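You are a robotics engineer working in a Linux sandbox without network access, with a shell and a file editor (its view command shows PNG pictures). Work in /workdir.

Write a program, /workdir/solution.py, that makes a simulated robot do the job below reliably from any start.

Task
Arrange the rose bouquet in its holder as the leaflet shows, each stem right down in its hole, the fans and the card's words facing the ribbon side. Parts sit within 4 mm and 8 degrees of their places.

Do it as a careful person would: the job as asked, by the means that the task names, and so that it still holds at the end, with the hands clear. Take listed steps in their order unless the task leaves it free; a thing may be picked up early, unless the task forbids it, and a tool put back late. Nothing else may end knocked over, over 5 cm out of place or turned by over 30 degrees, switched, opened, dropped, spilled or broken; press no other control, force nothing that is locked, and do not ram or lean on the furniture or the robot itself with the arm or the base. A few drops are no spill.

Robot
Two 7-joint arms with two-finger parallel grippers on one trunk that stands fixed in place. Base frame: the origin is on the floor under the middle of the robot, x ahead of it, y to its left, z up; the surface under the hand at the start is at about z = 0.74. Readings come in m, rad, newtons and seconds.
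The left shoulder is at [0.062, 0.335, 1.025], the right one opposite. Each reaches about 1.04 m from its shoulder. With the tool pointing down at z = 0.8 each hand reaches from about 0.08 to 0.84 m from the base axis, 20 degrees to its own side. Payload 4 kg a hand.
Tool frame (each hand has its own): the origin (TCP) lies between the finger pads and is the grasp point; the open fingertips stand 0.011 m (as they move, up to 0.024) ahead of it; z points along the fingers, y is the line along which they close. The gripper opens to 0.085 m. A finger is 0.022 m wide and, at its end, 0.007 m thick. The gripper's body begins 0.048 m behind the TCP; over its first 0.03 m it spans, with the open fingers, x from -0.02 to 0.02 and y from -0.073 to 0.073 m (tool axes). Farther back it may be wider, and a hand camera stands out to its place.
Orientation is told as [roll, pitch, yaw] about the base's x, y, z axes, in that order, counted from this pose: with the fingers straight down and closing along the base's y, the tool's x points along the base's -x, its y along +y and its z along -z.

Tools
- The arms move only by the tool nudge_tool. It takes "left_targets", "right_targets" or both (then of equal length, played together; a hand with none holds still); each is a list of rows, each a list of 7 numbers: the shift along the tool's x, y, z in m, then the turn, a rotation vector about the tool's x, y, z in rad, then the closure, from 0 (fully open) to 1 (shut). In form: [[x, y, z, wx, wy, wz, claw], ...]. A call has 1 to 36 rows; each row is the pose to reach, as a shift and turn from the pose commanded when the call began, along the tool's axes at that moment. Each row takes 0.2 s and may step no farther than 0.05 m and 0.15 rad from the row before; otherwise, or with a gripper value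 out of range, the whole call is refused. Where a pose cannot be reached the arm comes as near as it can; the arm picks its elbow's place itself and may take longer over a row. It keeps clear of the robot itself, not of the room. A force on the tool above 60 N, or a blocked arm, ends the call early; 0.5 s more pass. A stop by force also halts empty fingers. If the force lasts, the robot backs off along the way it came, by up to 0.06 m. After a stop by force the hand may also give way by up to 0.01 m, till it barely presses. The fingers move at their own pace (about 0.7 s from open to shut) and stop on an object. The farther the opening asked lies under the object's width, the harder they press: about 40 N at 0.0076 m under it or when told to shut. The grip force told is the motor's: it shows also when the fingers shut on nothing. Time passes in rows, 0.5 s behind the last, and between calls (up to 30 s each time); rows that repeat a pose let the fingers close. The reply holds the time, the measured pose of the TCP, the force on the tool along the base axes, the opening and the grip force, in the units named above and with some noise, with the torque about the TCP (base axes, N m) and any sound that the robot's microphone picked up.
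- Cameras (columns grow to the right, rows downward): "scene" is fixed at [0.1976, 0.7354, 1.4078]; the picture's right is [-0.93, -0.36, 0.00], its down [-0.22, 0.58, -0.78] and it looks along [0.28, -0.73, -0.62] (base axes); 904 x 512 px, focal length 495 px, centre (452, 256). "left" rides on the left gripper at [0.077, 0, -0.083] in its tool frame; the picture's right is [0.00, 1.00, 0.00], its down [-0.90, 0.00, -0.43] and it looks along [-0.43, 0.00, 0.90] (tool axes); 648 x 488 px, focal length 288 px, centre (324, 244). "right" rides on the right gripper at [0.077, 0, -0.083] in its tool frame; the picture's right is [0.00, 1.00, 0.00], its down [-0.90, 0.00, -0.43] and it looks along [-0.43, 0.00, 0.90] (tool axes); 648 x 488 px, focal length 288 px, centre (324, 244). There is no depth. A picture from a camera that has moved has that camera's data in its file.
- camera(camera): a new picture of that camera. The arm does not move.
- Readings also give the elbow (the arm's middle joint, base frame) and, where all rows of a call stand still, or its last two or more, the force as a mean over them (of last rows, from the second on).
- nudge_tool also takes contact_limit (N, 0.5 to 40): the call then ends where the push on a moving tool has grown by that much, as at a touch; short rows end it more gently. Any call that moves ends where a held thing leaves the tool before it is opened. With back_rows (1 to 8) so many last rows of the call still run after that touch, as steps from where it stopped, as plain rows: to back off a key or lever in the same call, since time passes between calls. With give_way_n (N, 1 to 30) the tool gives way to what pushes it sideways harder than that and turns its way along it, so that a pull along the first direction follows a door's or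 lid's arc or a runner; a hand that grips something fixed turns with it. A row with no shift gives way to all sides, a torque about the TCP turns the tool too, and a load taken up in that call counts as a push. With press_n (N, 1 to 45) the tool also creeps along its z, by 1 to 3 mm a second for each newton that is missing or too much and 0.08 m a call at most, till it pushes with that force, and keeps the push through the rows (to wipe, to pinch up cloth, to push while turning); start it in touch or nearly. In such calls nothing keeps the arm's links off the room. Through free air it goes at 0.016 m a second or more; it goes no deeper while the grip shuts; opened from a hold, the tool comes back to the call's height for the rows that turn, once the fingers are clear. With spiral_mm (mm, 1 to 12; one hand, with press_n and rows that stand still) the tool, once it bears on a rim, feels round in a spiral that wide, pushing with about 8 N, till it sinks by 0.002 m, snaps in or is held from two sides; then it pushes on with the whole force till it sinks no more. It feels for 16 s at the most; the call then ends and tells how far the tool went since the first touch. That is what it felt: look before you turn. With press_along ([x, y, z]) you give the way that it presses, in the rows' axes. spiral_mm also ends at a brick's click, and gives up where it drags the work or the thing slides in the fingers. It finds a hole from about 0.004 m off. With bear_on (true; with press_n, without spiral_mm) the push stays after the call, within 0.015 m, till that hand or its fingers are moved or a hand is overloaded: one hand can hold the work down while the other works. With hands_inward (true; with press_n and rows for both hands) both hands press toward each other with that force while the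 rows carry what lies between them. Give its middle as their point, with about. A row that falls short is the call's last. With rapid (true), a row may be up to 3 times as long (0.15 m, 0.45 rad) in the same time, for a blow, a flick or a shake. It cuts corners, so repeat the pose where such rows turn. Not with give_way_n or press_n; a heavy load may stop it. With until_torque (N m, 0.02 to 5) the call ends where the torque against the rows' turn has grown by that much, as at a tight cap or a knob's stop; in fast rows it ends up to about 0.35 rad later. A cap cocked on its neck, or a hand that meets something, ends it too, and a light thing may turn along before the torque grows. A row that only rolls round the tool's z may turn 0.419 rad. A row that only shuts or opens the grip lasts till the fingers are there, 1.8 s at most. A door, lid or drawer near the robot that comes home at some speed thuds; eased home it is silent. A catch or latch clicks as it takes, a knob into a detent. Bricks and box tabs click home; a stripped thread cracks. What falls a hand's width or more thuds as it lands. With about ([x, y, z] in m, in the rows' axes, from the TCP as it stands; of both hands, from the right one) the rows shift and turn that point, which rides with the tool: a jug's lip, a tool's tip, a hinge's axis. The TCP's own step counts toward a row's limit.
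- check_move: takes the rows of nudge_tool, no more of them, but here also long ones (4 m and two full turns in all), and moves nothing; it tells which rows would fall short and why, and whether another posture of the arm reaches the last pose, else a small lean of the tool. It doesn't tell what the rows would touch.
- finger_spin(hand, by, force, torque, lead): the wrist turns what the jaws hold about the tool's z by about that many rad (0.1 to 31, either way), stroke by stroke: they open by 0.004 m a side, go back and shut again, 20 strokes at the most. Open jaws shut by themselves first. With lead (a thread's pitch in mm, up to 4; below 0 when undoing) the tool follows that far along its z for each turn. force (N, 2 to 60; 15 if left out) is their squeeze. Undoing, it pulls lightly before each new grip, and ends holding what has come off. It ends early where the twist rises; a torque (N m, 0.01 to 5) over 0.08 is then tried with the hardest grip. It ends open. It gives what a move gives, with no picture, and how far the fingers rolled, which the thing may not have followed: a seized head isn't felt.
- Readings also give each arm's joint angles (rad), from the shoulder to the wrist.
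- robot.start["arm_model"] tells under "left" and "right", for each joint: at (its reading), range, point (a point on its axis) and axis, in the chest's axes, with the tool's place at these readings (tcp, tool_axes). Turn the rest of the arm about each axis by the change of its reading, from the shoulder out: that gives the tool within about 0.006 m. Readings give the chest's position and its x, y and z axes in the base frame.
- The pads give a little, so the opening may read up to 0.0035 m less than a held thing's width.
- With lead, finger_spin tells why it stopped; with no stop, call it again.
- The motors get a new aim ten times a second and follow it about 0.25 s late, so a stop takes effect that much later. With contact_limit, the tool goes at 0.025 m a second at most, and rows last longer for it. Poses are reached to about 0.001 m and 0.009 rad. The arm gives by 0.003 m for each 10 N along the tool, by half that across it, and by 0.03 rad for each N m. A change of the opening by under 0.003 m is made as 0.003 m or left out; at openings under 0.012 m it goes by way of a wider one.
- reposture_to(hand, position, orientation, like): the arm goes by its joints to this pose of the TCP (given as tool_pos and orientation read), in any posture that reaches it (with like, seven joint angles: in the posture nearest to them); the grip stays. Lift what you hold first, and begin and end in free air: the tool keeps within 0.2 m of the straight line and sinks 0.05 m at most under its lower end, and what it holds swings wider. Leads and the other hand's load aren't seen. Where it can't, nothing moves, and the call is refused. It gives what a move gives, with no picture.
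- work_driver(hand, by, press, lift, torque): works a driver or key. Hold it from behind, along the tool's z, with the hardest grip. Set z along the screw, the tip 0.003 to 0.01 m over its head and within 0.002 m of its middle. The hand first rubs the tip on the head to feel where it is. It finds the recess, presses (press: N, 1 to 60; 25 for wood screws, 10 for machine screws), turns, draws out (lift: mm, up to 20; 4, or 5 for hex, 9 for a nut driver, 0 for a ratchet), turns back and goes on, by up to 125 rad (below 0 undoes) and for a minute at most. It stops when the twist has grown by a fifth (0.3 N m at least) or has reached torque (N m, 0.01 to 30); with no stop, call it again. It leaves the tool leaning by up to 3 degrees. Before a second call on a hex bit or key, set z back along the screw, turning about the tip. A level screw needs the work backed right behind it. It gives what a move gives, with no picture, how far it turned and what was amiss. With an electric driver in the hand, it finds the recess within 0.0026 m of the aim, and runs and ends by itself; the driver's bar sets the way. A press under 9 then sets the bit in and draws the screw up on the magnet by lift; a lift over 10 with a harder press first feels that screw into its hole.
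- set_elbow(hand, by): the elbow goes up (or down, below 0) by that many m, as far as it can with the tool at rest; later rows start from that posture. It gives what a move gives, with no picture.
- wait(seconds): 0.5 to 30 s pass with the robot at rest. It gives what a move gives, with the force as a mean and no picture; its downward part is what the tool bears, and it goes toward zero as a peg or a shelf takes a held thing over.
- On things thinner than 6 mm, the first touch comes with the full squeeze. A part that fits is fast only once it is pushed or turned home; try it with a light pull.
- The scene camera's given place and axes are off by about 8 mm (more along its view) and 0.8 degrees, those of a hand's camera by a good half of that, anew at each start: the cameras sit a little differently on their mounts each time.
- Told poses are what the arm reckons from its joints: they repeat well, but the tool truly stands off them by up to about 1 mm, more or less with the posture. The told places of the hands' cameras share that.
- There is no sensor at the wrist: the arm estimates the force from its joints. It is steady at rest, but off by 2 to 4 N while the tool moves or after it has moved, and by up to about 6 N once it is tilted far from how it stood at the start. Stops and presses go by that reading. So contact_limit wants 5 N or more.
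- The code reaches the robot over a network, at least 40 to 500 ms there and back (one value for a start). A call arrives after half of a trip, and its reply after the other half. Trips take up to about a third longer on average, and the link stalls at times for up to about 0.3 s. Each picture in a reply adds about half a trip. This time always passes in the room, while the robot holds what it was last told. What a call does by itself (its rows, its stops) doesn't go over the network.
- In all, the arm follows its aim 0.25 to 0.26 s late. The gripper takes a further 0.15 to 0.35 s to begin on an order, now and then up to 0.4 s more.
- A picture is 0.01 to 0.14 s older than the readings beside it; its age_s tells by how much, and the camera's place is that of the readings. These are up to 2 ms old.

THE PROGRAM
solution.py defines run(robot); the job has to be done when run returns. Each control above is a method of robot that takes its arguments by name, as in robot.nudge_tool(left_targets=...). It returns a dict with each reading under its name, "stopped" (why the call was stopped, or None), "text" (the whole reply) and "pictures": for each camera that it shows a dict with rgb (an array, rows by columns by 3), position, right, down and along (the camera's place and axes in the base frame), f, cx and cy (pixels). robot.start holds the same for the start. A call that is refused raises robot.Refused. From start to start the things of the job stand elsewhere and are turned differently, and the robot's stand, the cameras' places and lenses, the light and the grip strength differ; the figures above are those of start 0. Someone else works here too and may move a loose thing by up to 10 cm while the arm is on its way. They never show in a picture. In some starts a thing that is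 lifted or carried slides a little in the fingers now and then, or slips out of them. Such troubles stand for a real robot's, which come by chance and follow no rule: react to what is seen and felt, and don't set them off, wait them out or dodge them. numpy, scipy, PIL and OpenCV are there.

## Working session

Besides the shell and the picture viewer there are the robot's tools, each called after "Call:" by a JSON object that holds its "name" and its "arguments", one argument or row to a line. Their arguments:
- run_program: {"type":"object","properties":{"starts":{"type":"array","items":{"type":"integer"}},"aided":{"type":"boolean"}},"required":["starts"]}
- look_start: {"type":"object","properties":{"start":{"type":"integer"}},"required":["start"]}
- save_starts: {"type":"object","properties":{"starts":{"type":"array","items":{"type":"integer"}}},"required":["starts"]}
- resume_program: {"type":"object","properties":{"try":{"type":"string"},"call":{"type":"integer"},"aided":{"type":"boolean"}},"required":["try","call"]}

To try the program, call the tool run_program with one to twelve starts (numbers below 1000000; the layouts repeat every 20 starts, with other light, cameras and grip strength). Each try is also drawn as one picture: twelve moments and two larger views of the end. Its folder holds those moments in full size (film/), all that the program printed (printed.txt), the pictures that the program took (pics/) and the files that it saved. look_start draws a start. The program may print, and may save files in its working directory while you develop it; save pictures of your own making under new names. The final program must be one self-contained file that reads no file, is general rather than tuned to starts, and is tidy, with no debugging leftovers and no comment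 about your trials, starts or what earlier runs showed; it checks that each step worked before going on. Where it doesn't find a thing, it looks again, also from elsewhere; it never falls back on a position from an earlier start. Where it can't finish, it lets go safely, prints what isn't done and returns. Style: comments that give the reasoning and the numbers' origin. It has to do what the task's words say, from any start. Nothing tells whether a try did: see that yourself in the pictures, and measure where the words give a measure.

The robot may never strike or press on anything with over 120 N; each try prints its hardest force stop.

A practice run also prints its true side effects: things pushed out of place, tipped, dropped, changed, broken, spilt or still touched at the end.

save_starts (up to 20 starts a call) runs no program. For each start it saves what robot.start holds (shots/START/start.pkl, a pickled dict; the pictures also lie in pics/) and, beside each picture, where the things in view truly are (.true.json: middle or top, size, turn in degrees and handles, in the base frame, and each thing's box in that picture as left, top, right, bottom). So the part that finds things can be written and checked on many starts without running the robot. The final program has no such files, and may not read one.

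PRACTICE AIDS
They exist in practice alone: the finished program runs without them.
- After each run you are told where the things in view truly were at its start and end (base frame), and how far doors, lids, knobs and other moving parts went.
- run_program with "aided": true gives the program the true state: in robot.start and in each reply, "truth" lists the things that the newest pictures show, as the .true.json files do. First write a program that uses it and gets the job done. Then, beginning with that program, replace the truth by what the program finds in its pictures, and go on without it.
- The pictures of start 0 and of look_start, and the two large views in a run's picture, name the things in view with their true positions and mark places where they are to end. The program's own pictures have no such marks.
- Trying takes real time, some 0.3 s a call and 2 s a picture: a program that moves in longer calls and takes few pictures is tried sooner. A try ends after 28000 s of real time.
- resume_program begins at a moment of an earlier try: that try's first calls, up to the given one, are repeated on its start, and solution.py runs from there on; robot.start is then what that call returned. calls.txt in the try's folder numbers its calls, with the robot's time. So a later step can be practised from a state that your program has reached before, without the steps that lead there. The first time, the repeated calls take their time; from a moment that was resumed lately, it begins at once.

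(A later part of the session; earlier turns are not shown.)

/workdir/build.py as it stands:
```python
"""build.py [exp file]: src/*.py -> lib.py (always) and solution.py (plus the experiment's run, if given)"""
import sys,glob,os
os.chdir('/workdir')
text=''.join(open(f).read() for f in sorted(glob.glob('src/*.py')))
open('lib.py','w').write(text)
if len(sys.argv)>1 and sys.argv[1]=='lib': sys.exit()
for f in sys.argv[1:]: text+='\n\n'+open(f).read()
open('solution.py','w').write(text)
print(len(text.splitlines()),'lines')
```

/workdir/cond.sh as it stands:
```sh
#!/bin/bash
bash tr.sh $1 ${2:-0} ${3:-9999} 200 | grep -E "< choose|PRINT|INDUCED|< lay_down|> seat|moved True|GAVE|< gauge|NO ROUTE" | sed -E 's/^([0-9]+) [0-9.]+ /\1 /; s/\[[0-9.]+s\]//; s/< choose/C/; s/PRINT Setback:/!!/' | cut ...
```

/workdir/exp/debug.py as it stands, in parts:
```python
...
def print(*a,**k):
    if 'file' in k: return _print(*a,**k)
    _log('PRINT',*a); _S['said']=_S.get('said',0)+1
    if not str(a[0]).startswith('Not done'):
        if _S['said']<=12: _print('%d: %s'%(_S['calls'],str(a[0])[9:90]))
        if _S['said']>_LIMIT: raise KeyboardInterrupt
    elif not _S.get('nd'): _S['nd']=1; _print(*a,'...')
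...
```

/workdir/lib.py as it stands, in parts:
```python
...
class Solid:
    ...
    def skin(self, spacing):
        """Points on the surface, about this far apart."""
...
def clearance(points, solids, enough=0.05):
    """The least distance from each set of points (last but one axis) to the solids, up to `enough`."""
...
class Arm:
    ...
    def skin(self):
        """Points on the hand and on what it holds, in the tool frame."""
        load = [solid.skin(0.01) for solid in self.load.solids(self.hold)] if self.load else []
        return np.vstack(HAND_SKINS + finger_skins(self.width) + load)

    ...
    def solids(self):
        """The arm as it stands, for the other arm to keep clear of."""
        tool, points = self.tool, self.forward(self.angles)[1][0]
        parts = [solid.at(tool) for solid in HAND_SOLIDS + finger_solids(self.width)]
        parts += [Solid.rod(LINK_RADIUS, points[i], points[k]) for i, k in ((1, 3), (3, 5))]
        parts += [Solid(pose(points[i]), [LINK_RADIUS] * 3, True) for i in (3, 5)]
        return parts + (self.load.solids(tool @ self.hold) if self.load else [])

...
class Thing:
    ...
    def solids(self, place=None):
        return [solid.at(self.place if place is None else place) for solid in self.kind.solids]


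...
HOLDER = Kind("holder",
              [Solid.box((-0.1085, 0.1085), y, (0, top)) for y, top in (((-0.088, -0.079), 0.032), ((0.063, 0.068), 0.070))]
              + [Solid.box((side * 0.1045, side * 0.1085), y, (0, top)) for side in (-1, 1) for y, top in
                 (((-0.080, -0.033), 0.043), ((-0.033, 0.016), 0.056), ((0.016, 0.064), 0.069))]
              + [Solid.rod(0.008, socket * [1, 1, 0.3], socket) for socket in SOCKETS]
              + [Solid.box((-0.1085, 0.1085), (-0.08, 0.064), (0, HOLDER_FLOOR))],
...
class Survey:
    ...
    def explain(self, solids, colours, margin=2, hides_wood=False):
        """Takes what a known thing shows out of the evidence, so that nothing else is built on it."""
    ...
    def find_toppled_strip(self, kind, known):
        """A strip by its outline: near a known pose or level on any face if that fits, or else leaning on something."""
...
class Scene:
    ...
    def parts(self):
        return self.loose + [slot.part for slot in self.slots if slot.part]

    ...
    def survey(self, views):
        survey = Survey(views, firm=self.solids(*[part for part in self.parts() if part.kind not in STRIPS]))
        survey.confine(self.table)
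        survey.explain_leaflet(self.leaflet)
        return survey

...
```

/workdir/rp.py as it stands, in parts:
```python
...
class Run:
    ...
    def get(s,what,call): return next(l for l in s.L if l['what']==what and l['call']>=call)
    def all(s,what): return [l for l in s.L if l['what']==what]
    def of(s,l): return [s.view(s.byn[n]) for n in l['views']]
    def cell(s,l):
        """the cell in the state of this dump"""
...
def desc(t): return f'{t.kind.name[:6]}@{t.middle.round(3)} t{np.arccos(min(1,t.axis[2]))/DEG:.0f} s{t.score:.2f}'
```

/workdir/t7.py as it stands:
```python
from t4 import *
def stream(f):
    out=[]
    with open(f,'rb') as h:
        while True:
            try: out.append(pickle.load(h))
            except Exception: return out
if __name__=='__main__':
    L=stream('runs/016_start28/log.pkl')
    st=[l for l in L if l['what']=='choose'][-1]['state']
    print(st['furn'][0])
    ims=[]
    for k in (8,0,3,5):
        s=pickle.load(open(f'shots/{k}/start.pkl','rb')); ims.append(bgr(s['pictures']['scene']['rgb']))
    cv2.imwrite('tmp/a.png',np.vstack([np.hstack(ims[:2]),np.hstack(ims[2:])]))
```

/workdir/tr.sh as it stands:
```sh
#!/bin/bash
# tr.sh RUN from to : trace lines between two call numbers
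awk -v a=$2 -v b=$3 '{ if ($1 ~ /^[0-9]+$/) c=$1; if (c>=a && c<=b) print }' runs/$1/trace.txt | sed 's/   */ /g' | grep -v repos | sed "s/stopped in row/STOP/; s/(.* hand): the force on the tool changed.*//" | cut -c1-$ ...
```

```bash
cd /workdir; cat src/h_plan.py; cat rp.py
```

```text
# ----------------------------------------------------------------------------------------------
# Choosing the part, the arm and the grip
# ----------------------------------------------------------------------------------------------

APPROACH = 0.06       # the fingers come and go along their own line over this distance
HOVER = 0.03          # a part begins its way down this far over what stands round its place
EASY = 1.2            # a plan of this cost is taken without a search for a better one
GROPE = 0.004         # so much lower than it is seen, the ground under a lying part may be felt for
ENTERED = 0.015       # a stem that is this deep is in its hole, and not just in the rim
SLACKS = 0, 0.004, 0.009
DETOUR = 2.5          # the cost of laying a flower down and gripping it anew


@dataclass(eq=False)
class Visit:
    """The tool's pose at a thing, with the straight ways to it and away from it."""
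    tool: np.ndarray
    way_in: np.ndarray     # from that pose to where the way in begins
    way_out: np.ndarray
    posture: np.ndarray    # where the way in begins
    opening: float
    cost: float


@dataclass(eq=False)
class Plan:
    arm: Arm
    part: Thing
    grip: Grip             # None if the part is only to be dragged, along the way out
    pick: Visit
    slot: Slot             # None if the part is only to be laid down where it can be gripped better
    cost: float


def cheapest(plans):
    return min(filter(None, plans), key=lambda plan: plan.cost, default=None)


def skin_gaps(skins, tools, solids, enough):
    return np.min([clearance(carry(tools, skin), solids, enough) for skin in skins], 0)


def assess(arm, tools, way_in, way_out, opening, solids):
    """What it costs to visit each of these poses, and the postures to begin with. Poses that are out
    of reach, or that leave too little room, cost infinitely much."""
    costs, postures = np.zeros(len(tools)), np.zeros((len(tools), 7))
    ways = [np.broadcast_to(way, (len(tools), 3)) for way in (way_in, way_out)]
    wrists = carry(tools, -0.31 * Z)
    chosen = np.flatnonzero((tools[:, 2, 2] < -0.15) & (length(wrists - arm.shoulder) < 0.74))
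    near = [solid for solid in solids if len(chosen) and solid.distance(tools[chosen, :3, 3]).min() < 0.42]
    # The fingers need 1 mm and would like 6; the hand, farther from what was looked at, 5 and 15.
    for skins, least, ample in ((finger_skins(opening), 0.001, 0.006), (HAND_SKINS, 0.005, 0.015)):
        gaps = np.full(len(tools), ample)
        for shift in [0 * ways[0]] + [share * way for way in ways for share in (0.15, 0.4, 0.7, 1)]:
            if len(chosen):
                gaps[chosen] = np.minimum(gaps[chosen], skin_gaps(skins, shifted(tools, shift)[chosen], near, ample))
                chosen = chosen[gaps[chosen] > least]
        costs += 1.5 * ((ample - gaps) / (ample - least)) ** 2
    if len(chosen):
        postures[chosen], reached = arm.solve(shifted(tools, ways[0])[chosen])
        chosen = chosen[reached]
    angles = postures.copy()
    for shift in (0 * ways[0], ways[1]):
        if len(chosen):
            ends, reached = arm.converge(shifted(tools, shift)[chosen], angles[chosen], 10)
            room = clearance(arm.link_points(ends), solids, 0.1) - LINK_RADIUS
            # A wrist that is nearly straight, or an elbow, makes the joints race in a straight move, and the elbow swing.
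            racing, tight = ramp(np.abs(ends[:, 5]), 0.5, 0.15), ramp(arm.elbow_room(ends, solids), ELBOW_PLAY, 0)
            sound = reached & (room > 0.01) & (racing + tight < 1.3) & (np.abs(ends - angles[chosen]).max(1) < 0.7)
            angles[chosen] = ends
            costs[chosen] += racing + tight ** 2 + 0.3 * ramp(ends[:, 3], 0.7, 0.4)
            chosen = chosen[sound]
    costs += 0.1 * np.abs(postures[:, 4]) + 0.03 * np.abs(postures[:, 6]) + 0.5 * (postures[:, 5] < 0)
    return np.where(np.isin(np.arange(len(tools)), chosen), costs, np.inf), postures


def best_visits(arm, grips, tools, way_in, way_out, openings, solids, surcharge=0.0):
    """The best visit with each grip, of its row of tool poses. A way of None leads along the fingers."""
    visits = {}
    ways = [-APPROACH * tools[..., :3, 2] if way is None else np.broadcast_to(way, tools.shape[:2] + (3,))
            for way in (way_in, way_out)]
    for opening in sorted(set(openings)):
        rows = np.flatnonzero(np.equal(openings, opening))
        costs, postures = assess(arm, tools[rows].reshape(-1, 4, 4), *(way[rows].reshape(-1, 3) for way in ways), opening, solids)
        costs = costs.reshape(len(rows), -1) + np.broadcast_to(surcharge, tools.shape[:2])[rows]
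        for row, cost, posture in zip(rows, costs, postures.reshape(len(rows), -1, 7)):
            best = np.argmin(cost)
            if np.isfinite(cost[best]):
                visits[grips[row]] = Visit(tools[row, best], ways[0][row, best], ways[1][row, best], posture[best], opening, cost[best])
    return visits


def way_up(part, firm, yielding):
    """The shift that takes the part out from among its neighbours, and a cost for brushing them. From
    under something it is drawn out along its own length."""
    if part.standing or part.kind in STRIPS:
        return 0.07 * Z, 0.0
    shifts = 0.07 * unit([Z + lean * heading(azimuth) for lean in (0, 0.5, 1) for azimuth in np.arange(8) * np.pi / 4])
    shifts = np.vstack([shifts, np.outer([-0.1, 0.1], unit(part.axis * [1, 1, 0])) + 0.015 * Z])
    skin = np.vstack([solid.skin(0.006) for solid in part.solids()])
    points = skin + shifts[:, None, None] * np.linspace(0.15, 1, 12)[:, None, None]
    firm = [solid.grown(0.004) for solid in firm if solid.distance(skin).min() > -0.004 and solid.skin(1)[:, 2].max() > BOARD + 0.03]
    onward = points[:, -1:] + np.outer(np.linspace(0, 0.1, 12), Z)[:, None]
    costs = (100 * (0.003 - clearance(points, yielding, 0.003)).mean(1) + 4 * length(shifts[:, :2])
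             - 500 * (clearance(points, firm, 0) + clearance(onward, firm, 0)).mean(1))
    return shifts[np.argmin(costs)], costs.min()


class Planner:
    def __init__(self, cell):
        self.cell, self.scene = cell, cell.scene
        self.failures = []     # tool poses at which a pick came to nothing
        self.drag_goals = []   # where lying parts were to be dragged to
        self.slack = 0.0       # by how much the hand may nudge other parts aside; the other margins shrink with it

    def obstacles(self, part=None):
        """The solids round a part: the firm ones, and those that yield, since they lie loose or have play in their holes."""
        others = [other for other in self.scene.parts() if other is not part and other.kind not in STRIPS]
        return self.scene.solids(part, *others), [solid.grown(-self.slack) for other in others for solid in other.solids()]

    def regret(self, tools):
        """A cost for tool poses that are like one that has failed."""
        return sum(ramp(np.einsum("...ij,ij->...", tools[..., :3, 1:3], failure[:3, 1:3]) / 2, 0.85, 1)
                   * (length(tools[..., :3, 3] - failure[:3, 3]) < 0.015) for failure in self.failures)

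    def picks(self, arm, part, grips):
        firm, yielding = self.obstacles(part)
        lift, brush = way_up(part, firm, yielding)
        if not part.standing and part.kind not in STRIPS:
            # The fingers may go down until they feel what the part lies on, which may not be known.
            firm = [solid.at(pose(-GROPE * Z)) if solid.skin(1)[:, 2].max() < BOARD + 0.001 else solid for solid in firm]
            lowest = min(solid.skin(0.01)[:, 2].min() for solid in part.solids())
            firm.append(Solid.rod(0.03, [*part.middle[:2], TABLE - 0.01], [*part.middle[:2], lowest - GROPE]))
            firm = [solid.grown(-self.slack / 3) if solid.skin(1)[:, 2].max() > BOARD else solid for solid in firm]
        solids = firm + yielding
        tools = part.place @ spun(np.array(part.kind.turns)) @ np.array([grip.place for grip in grips])[:, None]
        openings = [grip.opening - 0.4 * self.slack for grip in grips]
        return best_visits(arm, grips, tools, None, lift, openings, solids, brush + self.regret(tools))

    def seats(self, arm, slot, grips, holds, hover):
        """Visits to a slot, for the part held in these ways."""
        goal, solids = self.scene.goal(slot), sum(self.obstacles(), [])
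        turns = np.arange(12) * np.pi / 6 if slot.board else np.array(slot.kind.turns)
        tools = goal @ spun(turns) @ inverse(np.array(holds))[:, None]
        surcharge = 0.0
        if slot.depth:        # a stem that is held low down is let go before it is home
            fingers = carry(tools, FINGER_ENDS)[..., 2].min(-1)
            early = np.maximum(goal[2, 3] + slot.depth + 0.004 - fingers, 0)
            tools, surcharge = shifted(tools, early[..., None] * Z), np.where(early < slot.depth - ENTERED, 0, np.inf)
        lowest = goal[2, 3] - (0 if slot.depth else slot.kind.size)
        tops = [part.place[2, 3] + part.kind.size - 10 * self.slack for part in self.scene.parts()
                if part.kind in ROSES and part.standing and length(part.middle - goal[:3, 3]) < 0.2]
        rise = max(tops + [TABLE + 0.075, lowest + slot.depth]) + hover - self.slack - lowest
        return best_visits(arm, grips, tools, rise * Z, None, [grip.release for grip in grips], solids, surcharge)

    def prospects(self, arm, slot, grips=None):
        """The same for these grips, or all that may be taken, with some reach to spare: no part sits just as planned."""
        grips = grips or [grip for grip in slot.kind.grips if grip.final or slot.board]
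        return self.seats(arm, slot, grips, [inverse(grip.place) for grip in grips], HOVER + 0.01)

    def seat(self, arm, slot):
        """The visit to a slot with the load as it is held, or None."""
        for self.slack in SLACKS:
            visit = self.seats(arm, slot, [arm.grip], [arm.hold], HOVER).get(arm.grip)
            if visit:
                break
        self.slack = 0.0
        return visit

    def nearer_first(self, point, arms=None):
        return sorted(arms or (self.cell.left, self.cell.right), key=lambda arm: length(arm.shoulder - point))

    def plans(self, parts, slots, arms=None):
        """For each of the parts the best way to take it straight to one of the slots, or None."""
        seats = {}
        for part in parts:
            options = []
            for arm in self.nearer_first(part.middle, arms) if slots else ():
                picks = self.picks(arm, part, [grip for grip in part.kind.grips if grip.final or slots[0].board])
                for slot in [slot for slot in slots if picks and slot.kind is part.kind]:
                    if (arm, slot) not in seats:
                        seats[arm, slot] = self.prospects(arm, slot, list(picks) if len(parts) == 1 else None)
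                    # A row is best filled from its middle, so that one side is always free.
                    options += [Plan(arm, part, grip, picks[grip], slot, grip.cost + picks[grip].cost + seat.cost + 5 * abs(slot.mouth[0]))
                                for grip, seat in seats[arm, slot].items() if grip in picks]
                if options and cheapest(options).cost < EASY:
                    break
            yield cheapest(options)

    def direct(self, parts, slots, arms=None):
        """The best of these plans, or None."""
        best = None
        for plan in self.plans(parts, slots, arms):
            best = cheapest([best, plan])
            if best and best.cost < EASY:
                break
        return best

    def beds(self, arm, part, grip, hold, near):
        """Visits that put a part down on the open table, each with the pose that it then lies in."""
        kind, table, holder = part.kind, self.scene.table, self.scene.holder
        spots = carry(table.place, lattice(np.arange(0.11, 0.6, 0.03), np.arange(0.16, 1.4, 0.03), 0))
        things = self.scene.solids(table) + table.solids()[1:] + [Solid.rod(0.17, *carry(holder.place, np.outer([0, 0.1], Z)))]
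        rooms = clearance(spots[:, None] + 0.06 * Z, things, 0.15)
        costs = (1 + 2 * part.laid) * length(spots - near) + 2 * np.abs(length((spots - arm.shoulder)[:, :2]) - 0.5) - 8 * rooms
        solids, skins = self.scene.solids(), [solid.skin(0.02) for solid in kind.solids]
        for _ in range(12):
            spot = spots[np.argmin(costs)]
            costs[length(spots - spot) < 0.08] = np.inf
            place = pose(spot) @ spun(np.arctan2(*(arm.shoulder - spot)[1::-1]))
            releases, rests = (place @ np.array([getattr(bed, name) for bed in kind.beds]) for name in ("release", "rest"))
            gaps = skin_gaps(skins, rests, things, 0.04)
            surcharge = [bed.cost for bed in kind.beds] + np.where(gaps > 0.01, 2 * ramp(gaps, 0.04, 0.01), np.inf)
            tools = shifted(releases[:, None] @ spun(np.array(kind.turns)) @ inverse(hold), 0.002 * Z)
            visits = best_visits(arm, range(len(tools)), tools, 0.05 * Z, None, [grip.release] * len(tools), solids, surcharge[:, None])
            for number in sorted(visits, key=lambda number: visits[number].cost)[:3]:
                yield visits[number], Thing(kind, rests[number])

    def bed(self, arm, near):
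        """The best of these for the load: one from which it can go straight to its slot, or a sheet to a board."""
        kind, best = arm.load.kind, (np.inf, None, None)
        slots = self.scene.parking(kind) if kind in SHEETS else self.scene.next_slots(kind)
        if arm.load.laid and slots:        # the last bed was no use: this one is nearer to where it has to go
            near = min((self.scene.goal(slot)[:3, 3] for slot in slots), key=lambda goal: length(goal - near))
        for visit, part in itertools.islice(self.beds(arm, arm.load, arm.grip, arm.hold, near), 18):
            onward = self.direct([part], slots)
            best = min(best, (visit.cost + (onward.cost if onward else 10), visit, part), key=lambda option: option[0])
            if best[0] < DETOUR + 1:
                break
        return best[1:]

    def parking(self, part):
        """The holes of the boards in which a part could be stood, to be gripped anew. For a flower they must lead on."""
        holes = self.scene.parking(part.kind) if part.kind.bare else []
        if part.kind in SHEETS:
            return holes
        onward = self.plans([Thing(part.kind, self.scene.goal(hole), standing=True) for hole in holes], self.scene.next_slots(part.kind))
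        return [hole for hole, plan in zip(holes, onward) if plan and plan.cost < DETOUR + 1]

    def laying(self, part, arms):
        """The best way to lay a part on the open table, or None."""
        plans = [Plan(arm, part, grip, pick, None, grip.cost + pick.cost + 2 * rank)
                 for rank, arm in enumerate(self.nearer_first(part.middle - 0.1 * Y, arms))
                 for grip, pick in self.picks(arm, part, part.kind.grips).items()]
        best = None
        # A flower that is held from its top can't be laid flat.
        for plan in sorted(plans, key=lambda plan: plan.cost + 2 * (part.kind not in STRIPS and abs(plan.grip.place[2, 2]) > 0.8))[:8]:
            if not best or plan.cost < best.cost - 0.5:
                visit, _ = next(self.beds(plan.arm, part, plan.grip, inverse(plan.grip.place), part.middle), (None, None))
                if visit and (not best or plan.cost + visit.cost < best.cost):
                    best = replace(plan, cost=plan.cost + visit.cost)
        return best

    def drag_costs(self, part, shifts):
        """What speaks against each of these shifts of a lying part. It should come no nearer to anything
        on its way, and end well on the table, with its stem in the open and fit to be gripped. What has been
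        tried is not tried again soon."""
        table, skin = self.scene.table, np.vstack([solid.grown(-0.004).skin(0.012) for solid in part.solids()])
        things = self.scene.solids(part, table) + table.solids()[1:]
        ways = skin + shifts[:, None, None] * np.linspace(0, 1, 12)[:, None, None]
        touches = ramp(clearance(ways[..., None, :], things, 0.006), 0.006, -0.001)
        costs = 6 * length(shifts) + 50 * (touches - touches[:, :1]).max(1).mean(1)
        costs += sum(4 * ramp(length(part.middle + shifts - goal), 0.045, 0) for goal in self.drag_goals)
        if part.kind in SHEETS:
            ends = pose(shifts + np.r_[part.place[:2, 3], TABLE + 0.003], frame(part.axis * [1, 1, 0], np.cross(Z, part.axis)))
            on_board = (clearance(carry(ends, [0.03 * Z]), things) < 0) & (carry(part.place, 0.03 * Z)[2] > BOARD)
            ends[:, 2, 3] += (BOARD - TABLE) * on_board
        else:
            ends = pose(shifts + part.place[:3, 3], frame(part.axis, Z))
            # Sideways a flower rolls out from under the fingers; head first, they catch behind its head.
            costs += 30 * np.abs(np.cross(shifts, part.axis)[:, 2]) + 2 * (shifts @ part.axis < 0)
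        stems = carry(ends, [0.04 * Z])
        tools = shifted(ends, GROPE * Z)[:, None] @ np.array([grip.place for grip in part.kind.grips if grip.width == STEM])
        onward = np.full(len(shifts), 7.0)
        for arm in (self.cell.left, self.cell.right):
            for number, visit in best_visits(arm, range(len(tools)), tools, None, 0.07 * Z, [0.02] * len(tools), self.scene.solids(part)).items():
                onward[number] = min(onward[number], visit.cost)
        return (costs + onward + 5 * ramp(carry(inverse(table.place), ways[:, -1])[..., 0].min(1), 0.06, 0)
                + 2 * ramp(clearance(stems + 0.12 * Z, things, 0.15), 0.15, 0.07) + 6 * np.abs(length(stems[:, 0, :2]) - 0.5))

    def dragging(self, part, arms):
        """The best way to drag a lying sheet or flower with shut fingers, or None. A sheet is pressed where it lies
        on something, and rather not on its stick. One of the ways tried is along the rack's rails."""
        shifts = np.vstack([ring(size, 16) for size in (0.02, 0.04, 0.08, 0.13, 0.19)]) @ self.scene.boards[0].place[:3, :3].T
        costs, solids = self.drag_costs(part, shifts), self.scene.solids(part)
        spots = carry(part.place, np.outer(np.linspace(0.12, 0.88, 6) if part.kind in SHEETS else [0.55], part.kind.size * Z))
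        axes = (turn(np.outer(ALL_ROUND[::2], Z))[:, None] @ turn(np.outer(both_ways(25, 45), DEG * Y)) @ TOOL_AT_REST).reshape(-1, 3, 3)
        lowest = axes[:, :, 2] * fingertip(0) - axes[:, :, 0] * 0.011 * np.sign(axes[:, 2:, 0])      # of the fingers' ends
        tools = pose(spots[:, None] + (part.kind.solids[-1].half[1] + 0.003) * Z - lowest, axes).reshape(1, -1, 4, 4)
        surcharge = np.repeat(100 * clearance(spots[:, None], solids) + 10 * length(spots - part.middle), len(axes)) + self.regret(tools)
        return cheapest(Plan(arm, part, None, visit, None, costs[number] + visit.cost)
                        for arm in self.nearer_first(part.middle, arms) for number in np.argsort(costs)[:5]
                        for visit in best_visits(arm, [0], tools, 0.05 * Z, shifts[number], [0], solids, surcharge).values())

    def detour(self, part, arms):
        """The best way to move a part to where it can be gripped better, or is out of the way; or None.
        A board's hole is for what stands already, can't be laid down, or has been laid down to no avail.
        It is also the only place where a fallen sheet can be gripped by its faces again."""
        if part.kind in SHEETS:
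            plan = self.direct([part], self.parking(part), arms) or (None if part.standing else self.laying(part, arms))
        else:
            plan = self.laying(part, arms)
            if part.laid or part.standing or not plan:
                plan = plan and replace(plan, cost=plan.cost + DETOUR * part.laid + part.standing)
                plan = cheapest([plan, self.direct([part], self.parking(part), arms)])
        if not part.standing and part.kind not in STRIPS:
            # It is dragged if grips keep failing, or none is found. Tighter ones are tried first, unless it is
            # a sheet that has not been moved before: a stick among other things is easily missed.
            misses = sum(length(tool[:3, 3] - part.middle) < 0.15 for tool in self.failures)
            patience = min(part.laid, 2) if part.kind in SHEETS else 2
            if misses > max(patience, 1) or not plan and self.slack >= SLACKS[patience]:
                plan = self.dragging(part, arms) or plan
        return plan and replace(plan, cost=plan.cost + DETOUR * (1 + part.laid))

    def choose(self, parts, slots, arms=None):
        """The next move toward filling one of the slots with one of the parts, or None."""
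        def gap(other):
            return clearance(np.vstack([solid.skin(0.02) for part in parts for solid in part.solids()])[None], other.solids(), 1)[0]

        plan = None
        for self.slack in SLACKS if parts else ():
            plan = self.direct(sorted(parts, key=lambda part: not part.standing), slots, arms)
            if not plan and not any(self.prospects(arm, slot) for arm in self.nearer_first(parts[0].middle) for slot in slots):
                continue       # the slots are hemmed in, and no detour of a part would change that
            if not plan or plan.cost > DETOUR + 1:
                plan = cheapest([plan] + [self.detour(part, arms) for part in parts])
            if not plan:
                # None of them can be gripped, so what is nearest to them is taken away.
                others = [other for other in self.scene.loose if other not in parts and other.laid < 2 and gap(other) < 0.08]
                plan = next(filter(None, (self.detour(other, arms) for other in sorted(others, key=gap))), None)
            if plan:
                break
        self.slack = 0.0
        return plan

    def station(self, arm, watcher, raised):
        """Where to show the load to the other hand's camera, with nothing between them: four tool poses
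        a quarter turn apart, the posture for the first of them, and the watcher's posture."""
        kind, side, solids = arm.load.kind, np.sign(arm.shoulder[1]), self.scene.solids()
        load = np.vstack([solid.skin(0.02) for solid in arm.load.solids(arm.hold)])
        swept = [Solid.rod(length(load[:, :2]).max() + 0.02, 0, load[:, 2].max()), Solid.rod(0.09, -0.08, 0.02), Solid.rod(0.125, -0.17, -0.08)]
        swept_skin = np.vstack([solid.skin(0.03) for solid in swept])
        # A part that slips out should neither roll over the table's edge nor fall into the bouquet.
        edge = self.scene.table.place[0, 3]
        ahead = max(edge + 0.13, 0.38) + np.arange(0, 0.22, 0.03)
        raised += 0.06 * (kind is FAN)      # its pale stick must not be seen against the table
        heights = TABLE + 0.13 + raised + load[:, 2].max() + np.arange(0, 0.16, 0.025)
        spots = pose(lattice(ahead, side * np.arange(0.1, 0.45, 0.05), heights), TOOL_AT_REST)
        spots = spots[clearance(carry(spots, swept_skin), solids, 0.03) > 0.02]
        gaps = spots[:, 0, 3] - edge, length((spots[:, :3, 3] - self.scene.holder.middle)[:, :2])
        costs = 3 * spots[:, 2, 3] + 2 * np.maximum(0.3 - np.array(gaps), 0).sum(0) + length(spots[:, :2, 3] - [0.5, 0.25 * side]) / 2
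        for spot in spots[np.argsort(costs)[::7][:40]]:
            tip, target = (carry(spot, carry(arm.hold, along * Z)[2] * Z) for along in (0, min(kind.bare / 2, 0.04)))
            azimuth = np.arctan2(*(watcher.shoulder + 0.2 * X - target)[1::-1])
            blocked = solids + [solid.at(spot) for solid in swept + HAND_SOLIDS[-1:]]
            lookout = self.cell.viewpoint(watcher, target, azimuth, 2 * DEG, 0.25, blocked)
            if lookout is None:
                continue
            # Seen end on, a slanting stem would hide behind its head: it is shown at 45 degrees to the sight line.
            eye = carry(watcher.forward(lookout)[0][0], CAMERA_PLACE)
            sight = unit((eye - target) * [1, 1, 0])
            wide = length(arm.hold[:2, 3]) + 0.03
            stems = tip + lattice(np.linspace(-wide, wide, 7), 0, [-0.015, 0.01, 0.04]) @ frame(Z, np.cross(Z, sight)).T
            if any(solid.grown(0.005).hides(eye, stems).any() for solid in solids):
                continue
            places = shifted(spot, np.outer([-0.024, -0.008, 0.008, 0.024], np.cross(Z, sight)))
            postures = arm.converge(places, self.cell.resting_posture(arm), 30)[0]
            postures[:, 6] = np.sign(arm.angles[6] or 1) * np.array([3, 1, -1, -3]) * np.pi / 4
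            facing = arm.forward(postures[0])[0][0, :3, 0]
            offset = np.arctan2(np.cross(sight, facing)[2], sight @ facing) % (np.pi / 2) - np.pi / 4
            postures[:, 6] += np.clip(offset, -0.4, 0.4) * -np.sign(arm.forward(postures[0])[2][0, 6, 2])
            tools = arm.forward(postures)[0]
            if (length(tools[:, :3, 3] - places[:, :3, 3]) < 0.002).all():
                return tools, postures[0], lookout
        raise Setback(f"no place to look at the {kind.name} in the hand")
from t7 import *
def tray_of(r):
    if not hasattr(r,'tray'): r.tray=Survey(r.of(r.get('stock',0))).find_board(TRAY,1)
    return replace(r.tray)
class Run:
    def __init__(s,name):
        s.name=name; s.k=int(name.split('start')[1]); s.L=stream(f'/workdir/runs/{name}/log.pkl'); s.snaps={l['call']:l for l in s.L if l['what']=='snap'}
        s.byn={l['n']:l for l in s.snaps.values()}
        s.files=[f for f in sorted(glob.glob(f'/workdir/runs/{name}/pics/*.png')) if not f.split('/')[-1].startswith('000')]
        s.files.sort(key=lambda f:int(f.split('/')[-1].split('_')[0]))
        s.c=Cell(FakeRobot(s.k))
        for l in s.snaps.values(): a=getattr(s.c,l['side']); a.mount,a.cast=l['mount'],l['cast']
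    def view(s,l):
        v=View(dict(l['pic'],rgb=cv2.imread(s.files[l['n']-1])[...,::-1].copy()),getattr(s.c,l['side']),[Solid(*p) for p in l['parts']]); v.call=l['call']; v.n=l['n']; v.snap=l; return v
    def views(s,calls): return [s.view(s.snaps[c]) for c in calls]
    def get(s,what,call): return next(l for l in s.L if l['what']==what and l['call']>=call)
    def all(s,what): return [l for l in s.L if l['what']==what]
    def of(s,l): return [s.view(s.byn[n]) for n in l['views']]
    def cell(s,l):
        """the cell in the state of this dump"""
        st=l['state']; sc=s.c.scene=Scene(); f=lambda t: t and Thing(KINDS[t[0]],t[1].copy(),*t[2:])
        sc.table,sc.leaflet,rack,sc.holder,*tray=map(f,st['furn']); sc.loose=[f(t) for t in st['loose']]; sc.boards=[rack]+(tray or [tray_of(s)])
        for slot,(m,t) in zip(sc.slots,st['slots']): slot.mouth,slot.part=m.copy(),f(t)
        sn=s.snaps[max(c for c in s.snaps if c<=l['call'])]
        for a in (s.c.left,s.c.right): setq(a,sn['q'][a.side])
        s.truth=sn['truth']
        return s.c
def show(ims,n=3,s=1,f='tmp/a.png'):
    ims=[cv2.resize(i,None,fx=s,fy=s,interpolation=cv2.INTER_AREA if s<1 else cv2.INTER_CUBIC) for i in ims]; ims+=[ims[0]*0]*(-len(ims)%n)
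    cv2.imwrite('/workdir/'+f,np.vstack([np.hstack(ims[i:i+n]) for i in range(0,len(ims),n)]))
def desc(t): return f'{t.kind.name[:6]}@{t.middle.round(3)} t{np.arccos(min(1,t.axis[2]))/DEG:.0f} s{t.score:.2f}'
```

```bash
cd /workdir; sed -n 1,260p src/f_scene.py; cat exp/debug.py
```

```text
# ----------------------------------------------------------------------------------------------
# What is known to be where
# ----------------------------------------------------------------------------------------------

SHOULDERS = Solid.box((-0.3, 0.14), (-0.42, 0.42), (0.5, 1.1))
# Until the table has been seen, all of it is taken as occupied up to the height of the fans, and
# its far side up to that of the leaflet; beyond that come the walls.
UNSEEN = [Solid.box((0.15, 1.5), (-1.5, 1.5), (0.5, TABLE)), Solid.box((0.2, 1.1), (-0.7, 0.7), (TABLE, 0.97)),
          Solid.box((0.7, 1.1), (-0.7, 0.7), (TABLE, 1.02)), Solid.box((1.02, 1.5), (-1.5, 1.5), (0.5, 2.5)),
          Solid.box((-0.5, 1.5), (-1.5, -0.63), (0.5, 2.5))]


class Scene:
    def __init__(self):
        self.table = self.leaflet = self.holder = None
        self.boards = []
        self.slots = arrangement()
        self.loose = []        # the parts that are neither in their slots nor in a hand

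    def parts(self):
        return self.loose + [slot.part for slot in self.slots if slot.part]

    def open_slots(self):
        return [slot for slot in self.slots if not slot.part]

    def next_slots(self, kind=None):
        """The open slots of the earliest step, or of the earliest that needs this kind of part."""
        slots = [slot for slot in self.open_slots() if kind in (None, slot.kind)]
        return [slot for slot in slots if slot.step == slots[0].step]

    def open_holes(self):
        return [slot for slot in self.open_slots() if slot.depth and (not slot.foam or slot.foam.part)]

    def solids(self, *without):
        if not self.holder:
            return [SHOULDERS] + UNSEEN
        things = [self.table, self.leaflet, self.holder] + self.boards + self.parts()
        return [SHOULDERS] + [solid for thing in things if thing not in without for solid in thing.solids()]

    def base(self, slot):
        return slot.board or self.holder

    def missing(self):
        """How many parts of each kind are neither in their slots nor surely known to lie somewhere."""
        return (collections.Counter(slot.kind for slot in self.open_slots())
                - collections.Counter(part.kind for part in self.loose if part.certain))

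    def goal(self, slot):
        """The pose of the slot's part when it is right down."""
        return self.base(slot).place @ pose(slot.mouth - slot.depth * Z)

    def heads(self, without=None):
        return [part.middle for part in self.loose if part.kind in ROSES and part.certain and part is not without]

    def find_furniture(self, views):
        """Finds the table, the leaflet, the holder and the boards, or follows them if they are known."""
        survey = Survey(views)
        table = self.table or survey.find_table()
        survey.confine(table)
        leaflet = survey.find_leaflet()
        if self.holder:
            self.leaflet = leaflet if leaflet.score > 0.3 else self.leaflet
            survey.explain_leaflet(self.leaflet)
            for base in [self.holder] + self.boards:
                self.follow(survey, base)
            return
        survey.explain_leaflet(leaflet)
        found = table, leaflet, survey.find_holder(), survey.find_board(RACK, -1), survey.find_board(TRAY, 1)
        for kind, thing in zip((TABLE_TOP, LEAFLET, HOLDER, RACK, TRAY), found):
            if not thing or thing.score < 0.2:
                raise Setback(f"the {kind.name} is not to be seen")
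        self.table, self.leaflet, self.holder, *self.boards = found

    def survey(self, views):
        survey = Survey(views, firm=self.solids(*[part for part in self.parts() if part.kind not in STRIPS]))
        survey.confine(self.table)
        survey.explain_leaflet(self.leaflet)
        return survey

    # ---- the holder and the boards

    def put(self, base, place):
        """Takes note that the holder or a board is here, with all that stands in it."""
        floor = base.solids()[-1]
        for part in self.parts() if base is self.holder else self.loose:
            if part.standing and floor.distance(np.r_[part.place[:2, 3], TABLE]) < 0.015:
                part.place = place @ inverse(base.place) @ part.place
        base.place = place

    def looks(self, base):
        """The holder is taken as one thing with the strips in it, and with the roses, which hide much of it."""
        filled = [slot for slot in self.slots if slot.part and base is self.holder]
        edges = lattice(np.linspace(-0.1, 0.1, 9), [-0.019, 0.019], 0)
        marks = [Mark("green", 0.5, slot.mouth + edges) for slot in filled if slot.kind in STRIPS]
        for kind in ROSES:
            heads = [carry(inverse(base.place) @ slot.part.place, kind.marks[0].points[::3]) for slot in filled if slot.kind is kind]
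            marks += [Mark(kind.marks[0].colour, 0.3 * len(heads), np.vstack(heads))] if heads else []
        return replace(base.kind, marks=base.kind.marks + marks)

    def moved(self, survey, base):
        """The pose in which the holder or a board fits the pictures much better than in its known one, or None."""
        if not any(view.sees(base.middle, []) for view in survey.views):
            return None
        looks, place = self.looks(base), base.place
        steps, yaw = np.arange(-0.12, 0.125, 0.012), np.arctan2(place[1, 0], place[0, 0])
        here = survey.refine(looks, place, [0.002, 0.002, 0], [0, 0, 0.01])
        if here.score > 0.25 and length(here.middle - base.middle) < 0.005:
            return None
        found = survey.find_level(looks, place[:3, 3] + lattice(steps, steps, 0), yaw + np.arange(-42, 43, 6) * DEG, 4)
        corners = lattice([-0.1, 0.1], [-0.07, 0.07], 0)
        better = found.score > max(0.25 if base is self.holder else 0.4, survey.agreement(looks.marks, place) + 0.15)
        return found.place if better and length(carry(found.place, corners) - carry(place, corners)).max() > 0.005 else None

    def follow(self, survey, base):
        """Takes note if the holder or a board has moved, and returns whether it has."""
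        place = self.moved(survey, base)
        if place is not None:
            self.put(base, place)
        return place is not None

    def board_holes(self, kind=None):
        """The holes of the boards, as slots for a part of this kind. Only a fan's stick is thin enough for the stands."""
        return [Slot(0, f"part in the {board.kind.name}", kind, mouth, mouth[2] - (BOARD - TABLE), board=board)
                for board in self.boards for mouth in board.kind.mouths if board.kind is RACK or kind in (None, FAN)]

    def parking(self, kind):
        """Those of them that have nothing near them."""
        others, above = [solid for other in self.loose for solid in other.solids()], np.outer([0.03, 0.06, 0.1], Z)
        return [hole for hole in self.board_holes(kind) if clearance(carry(self.goal(hole), above)[None], others)[0] > 0.03]

    def measure_holes(self, survey):
        """Sets the holder by its sockets or other holes, and each open hole by its dark dot. Returns the slots that were seen."""
        self.put(self.holder, survey.refine(self.looks(self.holder), self.holder.place, [0.002, 0.002, 0], [0, 0, 0.01]).place)
        dots, found = [dark_dots(view) for view in survey.views], {}
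        for slot in self.open_holes():
            mouth = carry(self.holder.place, slot.mouth)
            spots = [view.on_level(pixels, mouth[2]) for view, pixels in zip(survey.views, dots) if len(pixels)]
            spots = np.reshape([some[np.argmin(length(some - mouth))] for some in spots], (-1, 3))
            spots = spots[length(spots - mouth) < 0.006]
            if len(spots):
                agreeing = length(spots - np.median(spots, 0)) < 0.0015
                if agreeing.any():
                    found[slot] = spots[agreeing].mean(0)
        sockets = [spot for slot, spot in found.items() if slot.kind is FAN]
        if len(sockets) == 2:
            axes = frame(Z, sockets[1] - sockets[0])
            self.put(self.holder, pose(np.mean(sockets, 0) - axes @ SOCKETS.mean(0), axes))
        elif found:
            shifts = [spot - carry(self.holder.place, slot.mouth) for slot, spot in found.items()]
            self.put(self.holder, shifted(self.holder.place, np.median(shifts, 0)))
        for slot, spot in found.items():
            slot.mouth = carry(inverse(self.holder.place), spot)
        return list(found)

    def fills(self, part, slot):
        """Whether the part is in this slot, by the task's measures. A flower may lean by the play in its hole."""
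        off = inverse(self.goal(slot)) @ part.place
        facing = (off @ spun(np.array(part.kind.turns)))[:, 0, 0].max()
        return (part.kind is slot.kind and (part.standing or not slot.depth) and length(off[:3, 3]) < 0.004
                and off[2, 2] > np.cos(12 * DEG) and (facing > np.cos(8 * DEG) or part.kind not in SHEETS + STRIPS))

    def check_slot(self, survey, slot, seen):
        """Whether the slot's part is to be seen in its place, or None if it is hidden."""
        part = slot.part
        if part.kind in STRIPS:
            holes = [other for other in self.slots if other.foam is slot]
            return any(hole.part for hole in holes) or sum(hole in seen for hole in holes) >= 2
        own = survey.of(part, self.solids(part))
        facing = [abs(unit(view.eye - part.middle) @ part.place[:3, 1]) for view in own.views]
        if not own.views or part.kind in SHEETS and max(facing) < 0.3:
            return None
        fit = own.refit(part)
        if fit.score < 0.1 or part.kind is CARD and own.words_in_front(fit.place) < -0.01:
            return False
        part.place = fit.place
        return True

    # ---- the loose parts

    def still_there(self, part, view):
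        """Whether a picture from close by shows anything but bare wood where the part is thought to be.
        Its colour can't be asked for: the hand's shadow may turn it black."""
        return Survey([view]).rate(part.kind.marks[:1], 1, part.place[None])[0] > -0.45

    def take_stock(self, survey, wanted, kinds=None):
        """Fits the wanted ones of the loose parts anew, and seeks those that are missing or in doubt: all,
        or those of these kinds. Each part that is settled is taken out of the evidence for the next."""
        holes = survey.holes() if any(slot.kind in STRIPS for slot in self.open_slots()) else None
        survey.explain(self.holder.solids()[:-1 if self.slots[2].part else None], HOLDER.colours)
        for part in self.parts():
            if part.certain and part not in wanted:
                survey.explain(part.solids(), part.kind.colours, 1)
        for part in sorted(wanted, key=lambda part: (not part.standing, part.kind in ROSES, -part.score)):
            own = survey.of(part, self.solids(part))
            if len(own.views) > 1 and part.kind in STRIPS:
                part.score = 0
            elif len(own.views) > 1:
                fit = own.refit(part, self.heads(part))
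                if fit.certain:
                    part.place, part.score = fit.place, fit.score
                elif fit.score < 0.1 or not part.standing:      # one in a hole may just show poorly
                    part.score = fit.score
            if part.certain:
                survey.explain(part.solids(), part.kind.colours, 0)
        missing = collections.Counter(kind for kind in self.missing().elements() if not kinds or kind in kinds)
        if missing:
            self.seek(survey, missing, holes)
        for part in self.loose:
            if part.kind is CARD and survey.words_in_front(part.place) < 0:
                part.place = part.place @ spun(np.pi)
        for slot in self.open_slots():
            slot.part = next((part for part in self.loose if part.certain and self.fills(part, slot)), None)
            self.loose = [part for part in self.loose if part is not slot.part]

    def seek(self, survey, missing, foam_holes):
        """The large things come first, since they could pass for the small ones and not the other way round."""
        holes = np.array([self.goal(slot)[:3, 3] for slot in self.board_holes() + self.open_holes()])

        def take(part, faint=False):
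            """Lists a find in place of the nearest doubted part of its kind. A faint one is listed as in doubt."""
            own = part and survey.of(part, [])
            if not part or len(own.views) < 2:
                return False
            part.score = own.verdict(part.kind, part.kind.marks, part.place)
            old = min((old for old in self.loose if old.kind is part.kind and not old.certain),
                      key=lambda old: length(old.middle - part.middle), default=None)
            if part.certain or faint and not old and part.score > part.kind.sure / 2:
                part.laid = old.laid if old else 0
                self.loose = [other for other in self.loose if other is not old] + [part]
                missing[part.kind] -= 1
                survey.explain(part.solids(), part.kind.colours, 2 if part.standing or part.kind in SHEETS else 0)
                survey.firm += part.solids() if part.kind in STRIPS else []
            return part.certain

        for kind in STRIPS[::-1]:
            if missing[kind] > 0:
                known = [solid for part in self.parts() if part.kind in STRIPS and part.certain for solid in part.solids()]
                take(survey.find_upright_strip(kind, foam_holes[clearance(foam_holes[:, None], known) > 0.006]))
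        for kind in STRIPS[::-1]:
            if missing[kind] > 0:
                take(survey.find_toppled_strip(kind, [part.place for part in self.loose if part.kind is kind]))
        for kind in [FAN] * missing[FAN] + [CARD] * missing[CARD]:
            upright = survey.find_fan() if kind is FAN else survey.find_card(holes)
            # One that lies is sought only when the roses are known, some of which could pass for it.
            plain = upright and upright.score > 0.75 or any(missing[other] > 0 for other in ROSES)
            take(upright if plain else survey.best_of([upright] + [survey.find_fallen(kind, roll) for roll in (0, np.pi / 2)]))
        draft = survey.draft()
        heads = [head for kind in ROSES if missing[kind] > 0 for head in draft.find_heads(kind, missing[kind], holes)]
        middles = np.reshape(self.heads() + [head.middle for head in heads], (-1, 3))
        for rose in heads:
            if rose.standing:
                take(rose)
        for rose in survey.find_stems([head for head in heads if not head.standing], middles):
            take(rose, faint=True)
        for _ in range(missing[EUCALYPTUS]):
            take(survey.find_sprig(holes, middles))
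# ---- debugging hooks (never part of the final program)
import os,pickle,time,traceback
np.set_printoptions(precision=4,suppress=True,linewidth=200)
_T=open('trace.txt','w',buffering=1); _S={'pics':0,'truth':[],'calls':0,'t':0,'depth':0}; _L=open('log.pkl','wb')
def _log(*a): print('%4d %6.1f'%(_S['calls'],_S['t']),' '*_S['depth'],*a,file=_T)
def _dump(**k): pickle.dump(k,_L); _L.flush()
def _sl(g): return round(np.arctan2(-g.place[0,2],-g.place[2,2])/DEG)
def _state(sc):
    f=lambda t: t and (t.kind.name,t.place.copy(),t.score,t.standing,t.laid)
    return dict(furn=[f(t) for t in (sc.table,sc.leaflet,sc.boards[0],sc.holder,sc.boards[1])],loose=[f(t) for t in sc.loose],slots=[(s.mouth.copy(),f(s.part)) for s in sc.slots])
def _err(t,place=None):
    place=t.place if place is None else place
    nm=t.kind.name.split(); key={'holder':'holder','rose':'rose','strip':nm[0],'card':'card','sprig':'euc','fan':'fan'}[nm[-1]]
    c=carry(place,{'holder':0.035}.get(key,-t.kind.size/2 if nm[-1]=='strip' else t.kind.size/2)*Z)
    tr=min([x for x in _S['truth'] if key in x['name']],key=lambda x:length(c-x['centre']),default=None)
    tl=np.arccos(min(1,place[2,2]))/DEG
    return f"{t.kind.name[:5]}@{c.round(3)} t{tl:.0f} s{t.score:.2f}"+(f" err{((c-tr['centre'])*1000).round(1)} tt{tr.get('tilt')}" if tr and length(c-tr['centre'])<0.2 else '')
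def _wrap(cls,name,before=None,after=None):
    f=getattr(cls,name)
    def g(*a,**k):
        t0=time.process_time()
        if before: _log('>',name,before(*a,**k)); _S['depth']+=1
        try: r=f(*a,**k)
        except Setback as e: _log('! SETBACK',name,e); raise
        finally: _S['depth']-=bool(before)
        if after: _log('<',name,after(r,*a,**k),'[%.1fs]'%(time.process_time()-t0))
        return r
    setattr(cls,name,g)
class _Robot:
    def __init__(s,r): s._r=r; s.start=r.start; s.Refused=r.Refused
    def __getattr__(s,n):
        f=getattr(s._r,n)
        def g(**k):
            r=f(**k); _S['calls']+=1; _S['t']=r.get('t',_S['t'])
            if _S['calls']>2900: raise KeyboardInterrupt
            if n=='camera':
                _S['pics']+=1; _S['last']=r['pictures'][k['camera']]
                for t in r.get('truth') or []:
                    _S['truth']=[o for o in _S['truth'] if not (o['name']==t['name'] and length(np.subtract(o['centre'],t['centre']))<0.02) and o['n']>_S['pics']-24]+[dict(t,n=_S['pics'])]
            return r
        return g
_call=Arm.call
def _c(self,name,**k):
    w=self.width; r=_call(self,name,**k)
    if r or 'contact_limit' in k or abs(w-self.width)>0.0015 or name!='nudge_tool':
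        _log('  ',self.side[0],name[:5],k.get('contact_limit',''),self.tool[:3,3],'F',self.read('wrist_force').round(1),'w%.1f g%.0f'%(self.width*1e3,self.read('grasp_force')),(r or '')[:70].replace('the force on the tool changed by as much as','TOUCH'))
    return r
Arm.call=_c
_snap=Cell.snap
def _s(self,arm):
    v=_snap(self,arm); v.n=_S['pics']; v.call=_S['calls']
    _dump(what='snap',n=v.n,call=v.call,side=arm.side,pic={k:x for k,x in _S['last'].items() if k!='rgb'},parts=[(s.place,s.half,s.is_round) for s in v.robot_parts],mount=arm.mount,cast=arm.cast,truth=_S['truth'],tools={a.side:a.tool for a in (self.left,self.right)},q={a.side:a.angles for a in (self.left,self.right)})
    return v
Cell.snap=_s
def _b(self,survey,wanted,*a):
    _dump(what='stock',call=_S['calls'],views=[v.n for v in survey.views],state=_state(self),wanted=[self.loose.index(p) for p in wanted]); self._old={p:p.place for p in self.loose}
    return f'pics {[v.call for v in survey.views]}'
_wrap(Scene,'take_stock',_b,lambda r,self,survey,wanted,*a:f'{len(self.loose)} loose'+''.join('\n'+' '*20+('' if p in self._old else 'NEW ')+_err(p) for p in self.loose if p not in self._old or p.place is not self._old[p] or not p.certain))
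def _b2(self,survey,base):
    _dump(what='holder',call=_S['calls'],views=[v.n for v in survey.views],state=_state(self)); return f'pics {[v.call for v in survey.views]}'
_wrap(Scene,'moved',None,lambda r,self,survey,base:f'{base.kind.name} moved {r is not None} {survey.agreement(self.looks(base).marks,base.place):.2f} '+('' if r is None else f'{survey.agreement(self.looks(base).marks,r):.2f} {(r-base.place)[:2,3]*1e3} ')+_b2(self,survey,base))
_wrap(Scene,'measure_holes',None,lambda r,self,*a:_err(self.holder)+' '+' '.join(f'{self.slots.index(s)}:{((s.mouth-n.mouth)[:2]*1e3).round(1)}' for s,n in zip(self.slots,arrangement()) if s in r))
_wrap(Scene,'still_there',None,lambda r,self,part,view:f'{r} {Survey([view]).rate(part.kind.marks[:1],1,part.place[None])[0]:.2f} {_err(part)}')
def _b3(self,parts,slots,*a):
    _dump(what='choose',call=_S['calls'],state=_state(self.scene),parts=[self.scene.loose.index(p) for p in parts],failures=list(self.failures)); return len(parts)
_wrap(Planner,'choose',_b3,lambda p,*a:p and f"{p.arm.side} {_err(p.part)} {'slant %d w%s'%(_sl(p.grip),p.grip.width) if p.grip else 'DRAG %s'%p.pick.way_out} cost {p.cost:.1f} -> {p.slot.name if p.slot else 'LAY'}")
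_wrap(Hands,'pick',lambda self,p:f'{p.part.kind.name} {p.pick.tool[:3,3]}')
_wrap(Hands,'drag',lambda self,p:f'{p.part.kind.name} {p.pick.tool[:3,3]} {p.pick.tool[:3,2]}')
def _g(r,self,arm,*a):
    d=arm.grip.place@arm.hold
    return f"tip {(d[:3,3]*1e3).round(1)} tilt {(d[:2,2]/DEG).round(1)} "+_err(arm.load,arm.tool@arm.hold)
_wrap(Hands,'gauge_stem',lambda *a:'',_g); _wrap(Hands,'gauge_strip',None,_g)
def _fh(r,self,kind,grip):
    _dump(what='gauge',call=_S['calls'],views=[v.n for v in self.views],told=[v.told for v in self.views],kind=kind.name,hold=inverse(grip.place),grip=grip.place,found=r.place); return f'{r.score:.2f} pics {[v.call for v in self.views]}'
_wrap(Survey,'find_held',None,_fh)
_wrap(Planner,'seats',None,None)
def _sb(self,arm,slot,v,**k):
    return f"{slot.name} goal {self.scene.goal(slot)[:3,3]}"
_wrap(Hands,'seat',_sb)
_wrap(Hands,'let_go',lambda self,arm,v:f"off {((arm.tool-v.tool)[:3,3]*1e3).round(1)} mm")
_wrap(Hands,'lay_down',lambda *a:'',lambda r,*a:_err(r))
_route=Arm.route
def _r(self,goal,solids):
    w=_route(self,goal,solids)
    if w is None: _log('NO ROUTE',self.side); _dump(what='route',call=_S['calls'],side=self.side,q=self.angles,goal=goal,solids=[(s.place,s.half,s.is_round) for s in solids],width=self.width,load=self.load and self.load.kind.name,hold=self.hold)
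    return w
Arm.route=_r
_wrap(Job,'inspect',lambda self,arm,slot,*a:arm.side)
_wrap(Job,'look_closely',lambda self,arm,p:arm.side+' '+_err(p))
_wrap(Job,'survey_table',lambda *a:'')
_tn=Job.take_note
def _t(self,f):
    if not isinstance(f,Setback): traceback.print_exception(f,file=_T); _print(''.join(traceback.format_exception(f))[-400:])
    return _tn(self,f)
Job.take_note=_t
_print=print
def print(*a,**k):
    if 'file' in k: return _print(*a,**k)
    _log('PRINT',*a); _S['said']=_S.get('said',0)+1
    if not str(a[0]).startswith('Not done'):
        if _S['said']<=12: _print('%d: %s'%(_S['calls'],str(a[0])[9:90]))
        if _S['said']>_LIMIT: raise KeyboardInterrupt
    elif not _S.get('nd'): _S['nd']=1; _print(*a,'...')
_LIMIT=14
_run=run
def run(robot):
    t0=time.time()
    try: _run(_Robot(robot))
    except KeyboardInterrupt: _print('ABORTED')
    except Exception: traceback.print_exc(file=_T); _print(traceback.format_exc()[-700:])
    _print('real',round(time.time()-t0),'cpu',round(time.process_time()),'pics',_S['pics'])
```

```bash
cd /workdir; python3 build.py lib; cat > tmp/t188.py <<'EOF'
import sys; sys.path.insert(0,'/workdir')
from rp import *
r=Run('036_start188')
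st=r.all('stock')
print([(l['call'],len(l['views'])) for l in st][:30])
for l in [l for l in st if 200<l['call']<900][:12]:
    c=r.cell(l); sc=c.scene
    V=r.of(l)
    sv=sc.survey(V)
    kind=STRIPS[1]
    sv.explain(sc.holder.solids(),HOLDER.colours)
    for p in sc.parts():
        if p.certain and p.kind is not kind: sv.explain(p.solids(),p.kind.colours,1)
    sv.firm=sc.solids(*[p for p in sc.parts() if p.kind not in STRIPS or p.kind is kind])
    known=[p.place for p in sc.loose if p.kind is kind]
    f=sv.find_toppled_strip(kind,known)
    tr=[t for t in r.truth if 'medium' in t['name']]
    print(l['call'],len(V),desc(f),'sunk %.4f'%clearance(f.solids()[0].skin(0.02)[None],sv.firm)[0], tr and (tr[-1]['centre'],tr[-1].get('tilt')))
EOF
time python3 tmp/t188.py
```

```text
[(81, 20), (105, 4), (151, 4), (238, 20), (252, 4), (340, 20), (406, 20), (475, 20), (537, 20), (605, 20), (673, 20), (741, 20), (812, 20), (883, 20), (898, 4), (944, 4), (972, 4), (1024, 4), (1078, 3), (1143, 3), (1196, 4), (1247, 4), (1290, 4), (1359, 4), (1430, 3), (1486, 3), (1601, 3), (1670, 4), (1741, 3), (1801, 4)]
238 20 medium@[0.461 0.11  0.785] t85 s0.83 sunk 0.0005 []
252 4 medium@[0.493 0.056 0.775] t93 s0.87 sunk -0.0020 []
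340 20 medium@[0.481 0.05  0.778] t96 s0.81 sunk 0.0017 []
406 20 medium@[0.462 0.11  0.782] t85 s0.80 sunk 0.0004 []
475 20 medium@[0.479 0.048 0.78 ] t93 s0.86 sunk -0.0002 []
537 20 medium@[0.48  0.048 0.792] t101 s0.91 sunk -0.0020 []
605 20 medium@[0.48  0.05  0.782] t94 s0.84 sunk -0.0014 []
673 20 medium@[0.462 0.111 0.786] t86 s0.82 sunk 0.0012 []
741 20 medium@[0.48  0.048 0.791] t101 s0.91 sunk -0.0024 []
812 20 medium@[0.48  0.048 0.782] t93 s0.84 sunk 0.0016 []
883 20 medium@[0.479 0.046 0.786] t94 s0.86 sunk 0.0011 []
898 4 medium@[0.48  0.047 0.79 ] t93 s0.88 sunk -0.0016 []
real	0m36.199s
user	0m35.035s
sys	0m0.729s
```

```bash
cd /workdir; ./cond.sh 036_start188 140 960 150 | head -70
```

```text
bash: ./cond.sh: Permission denied
```

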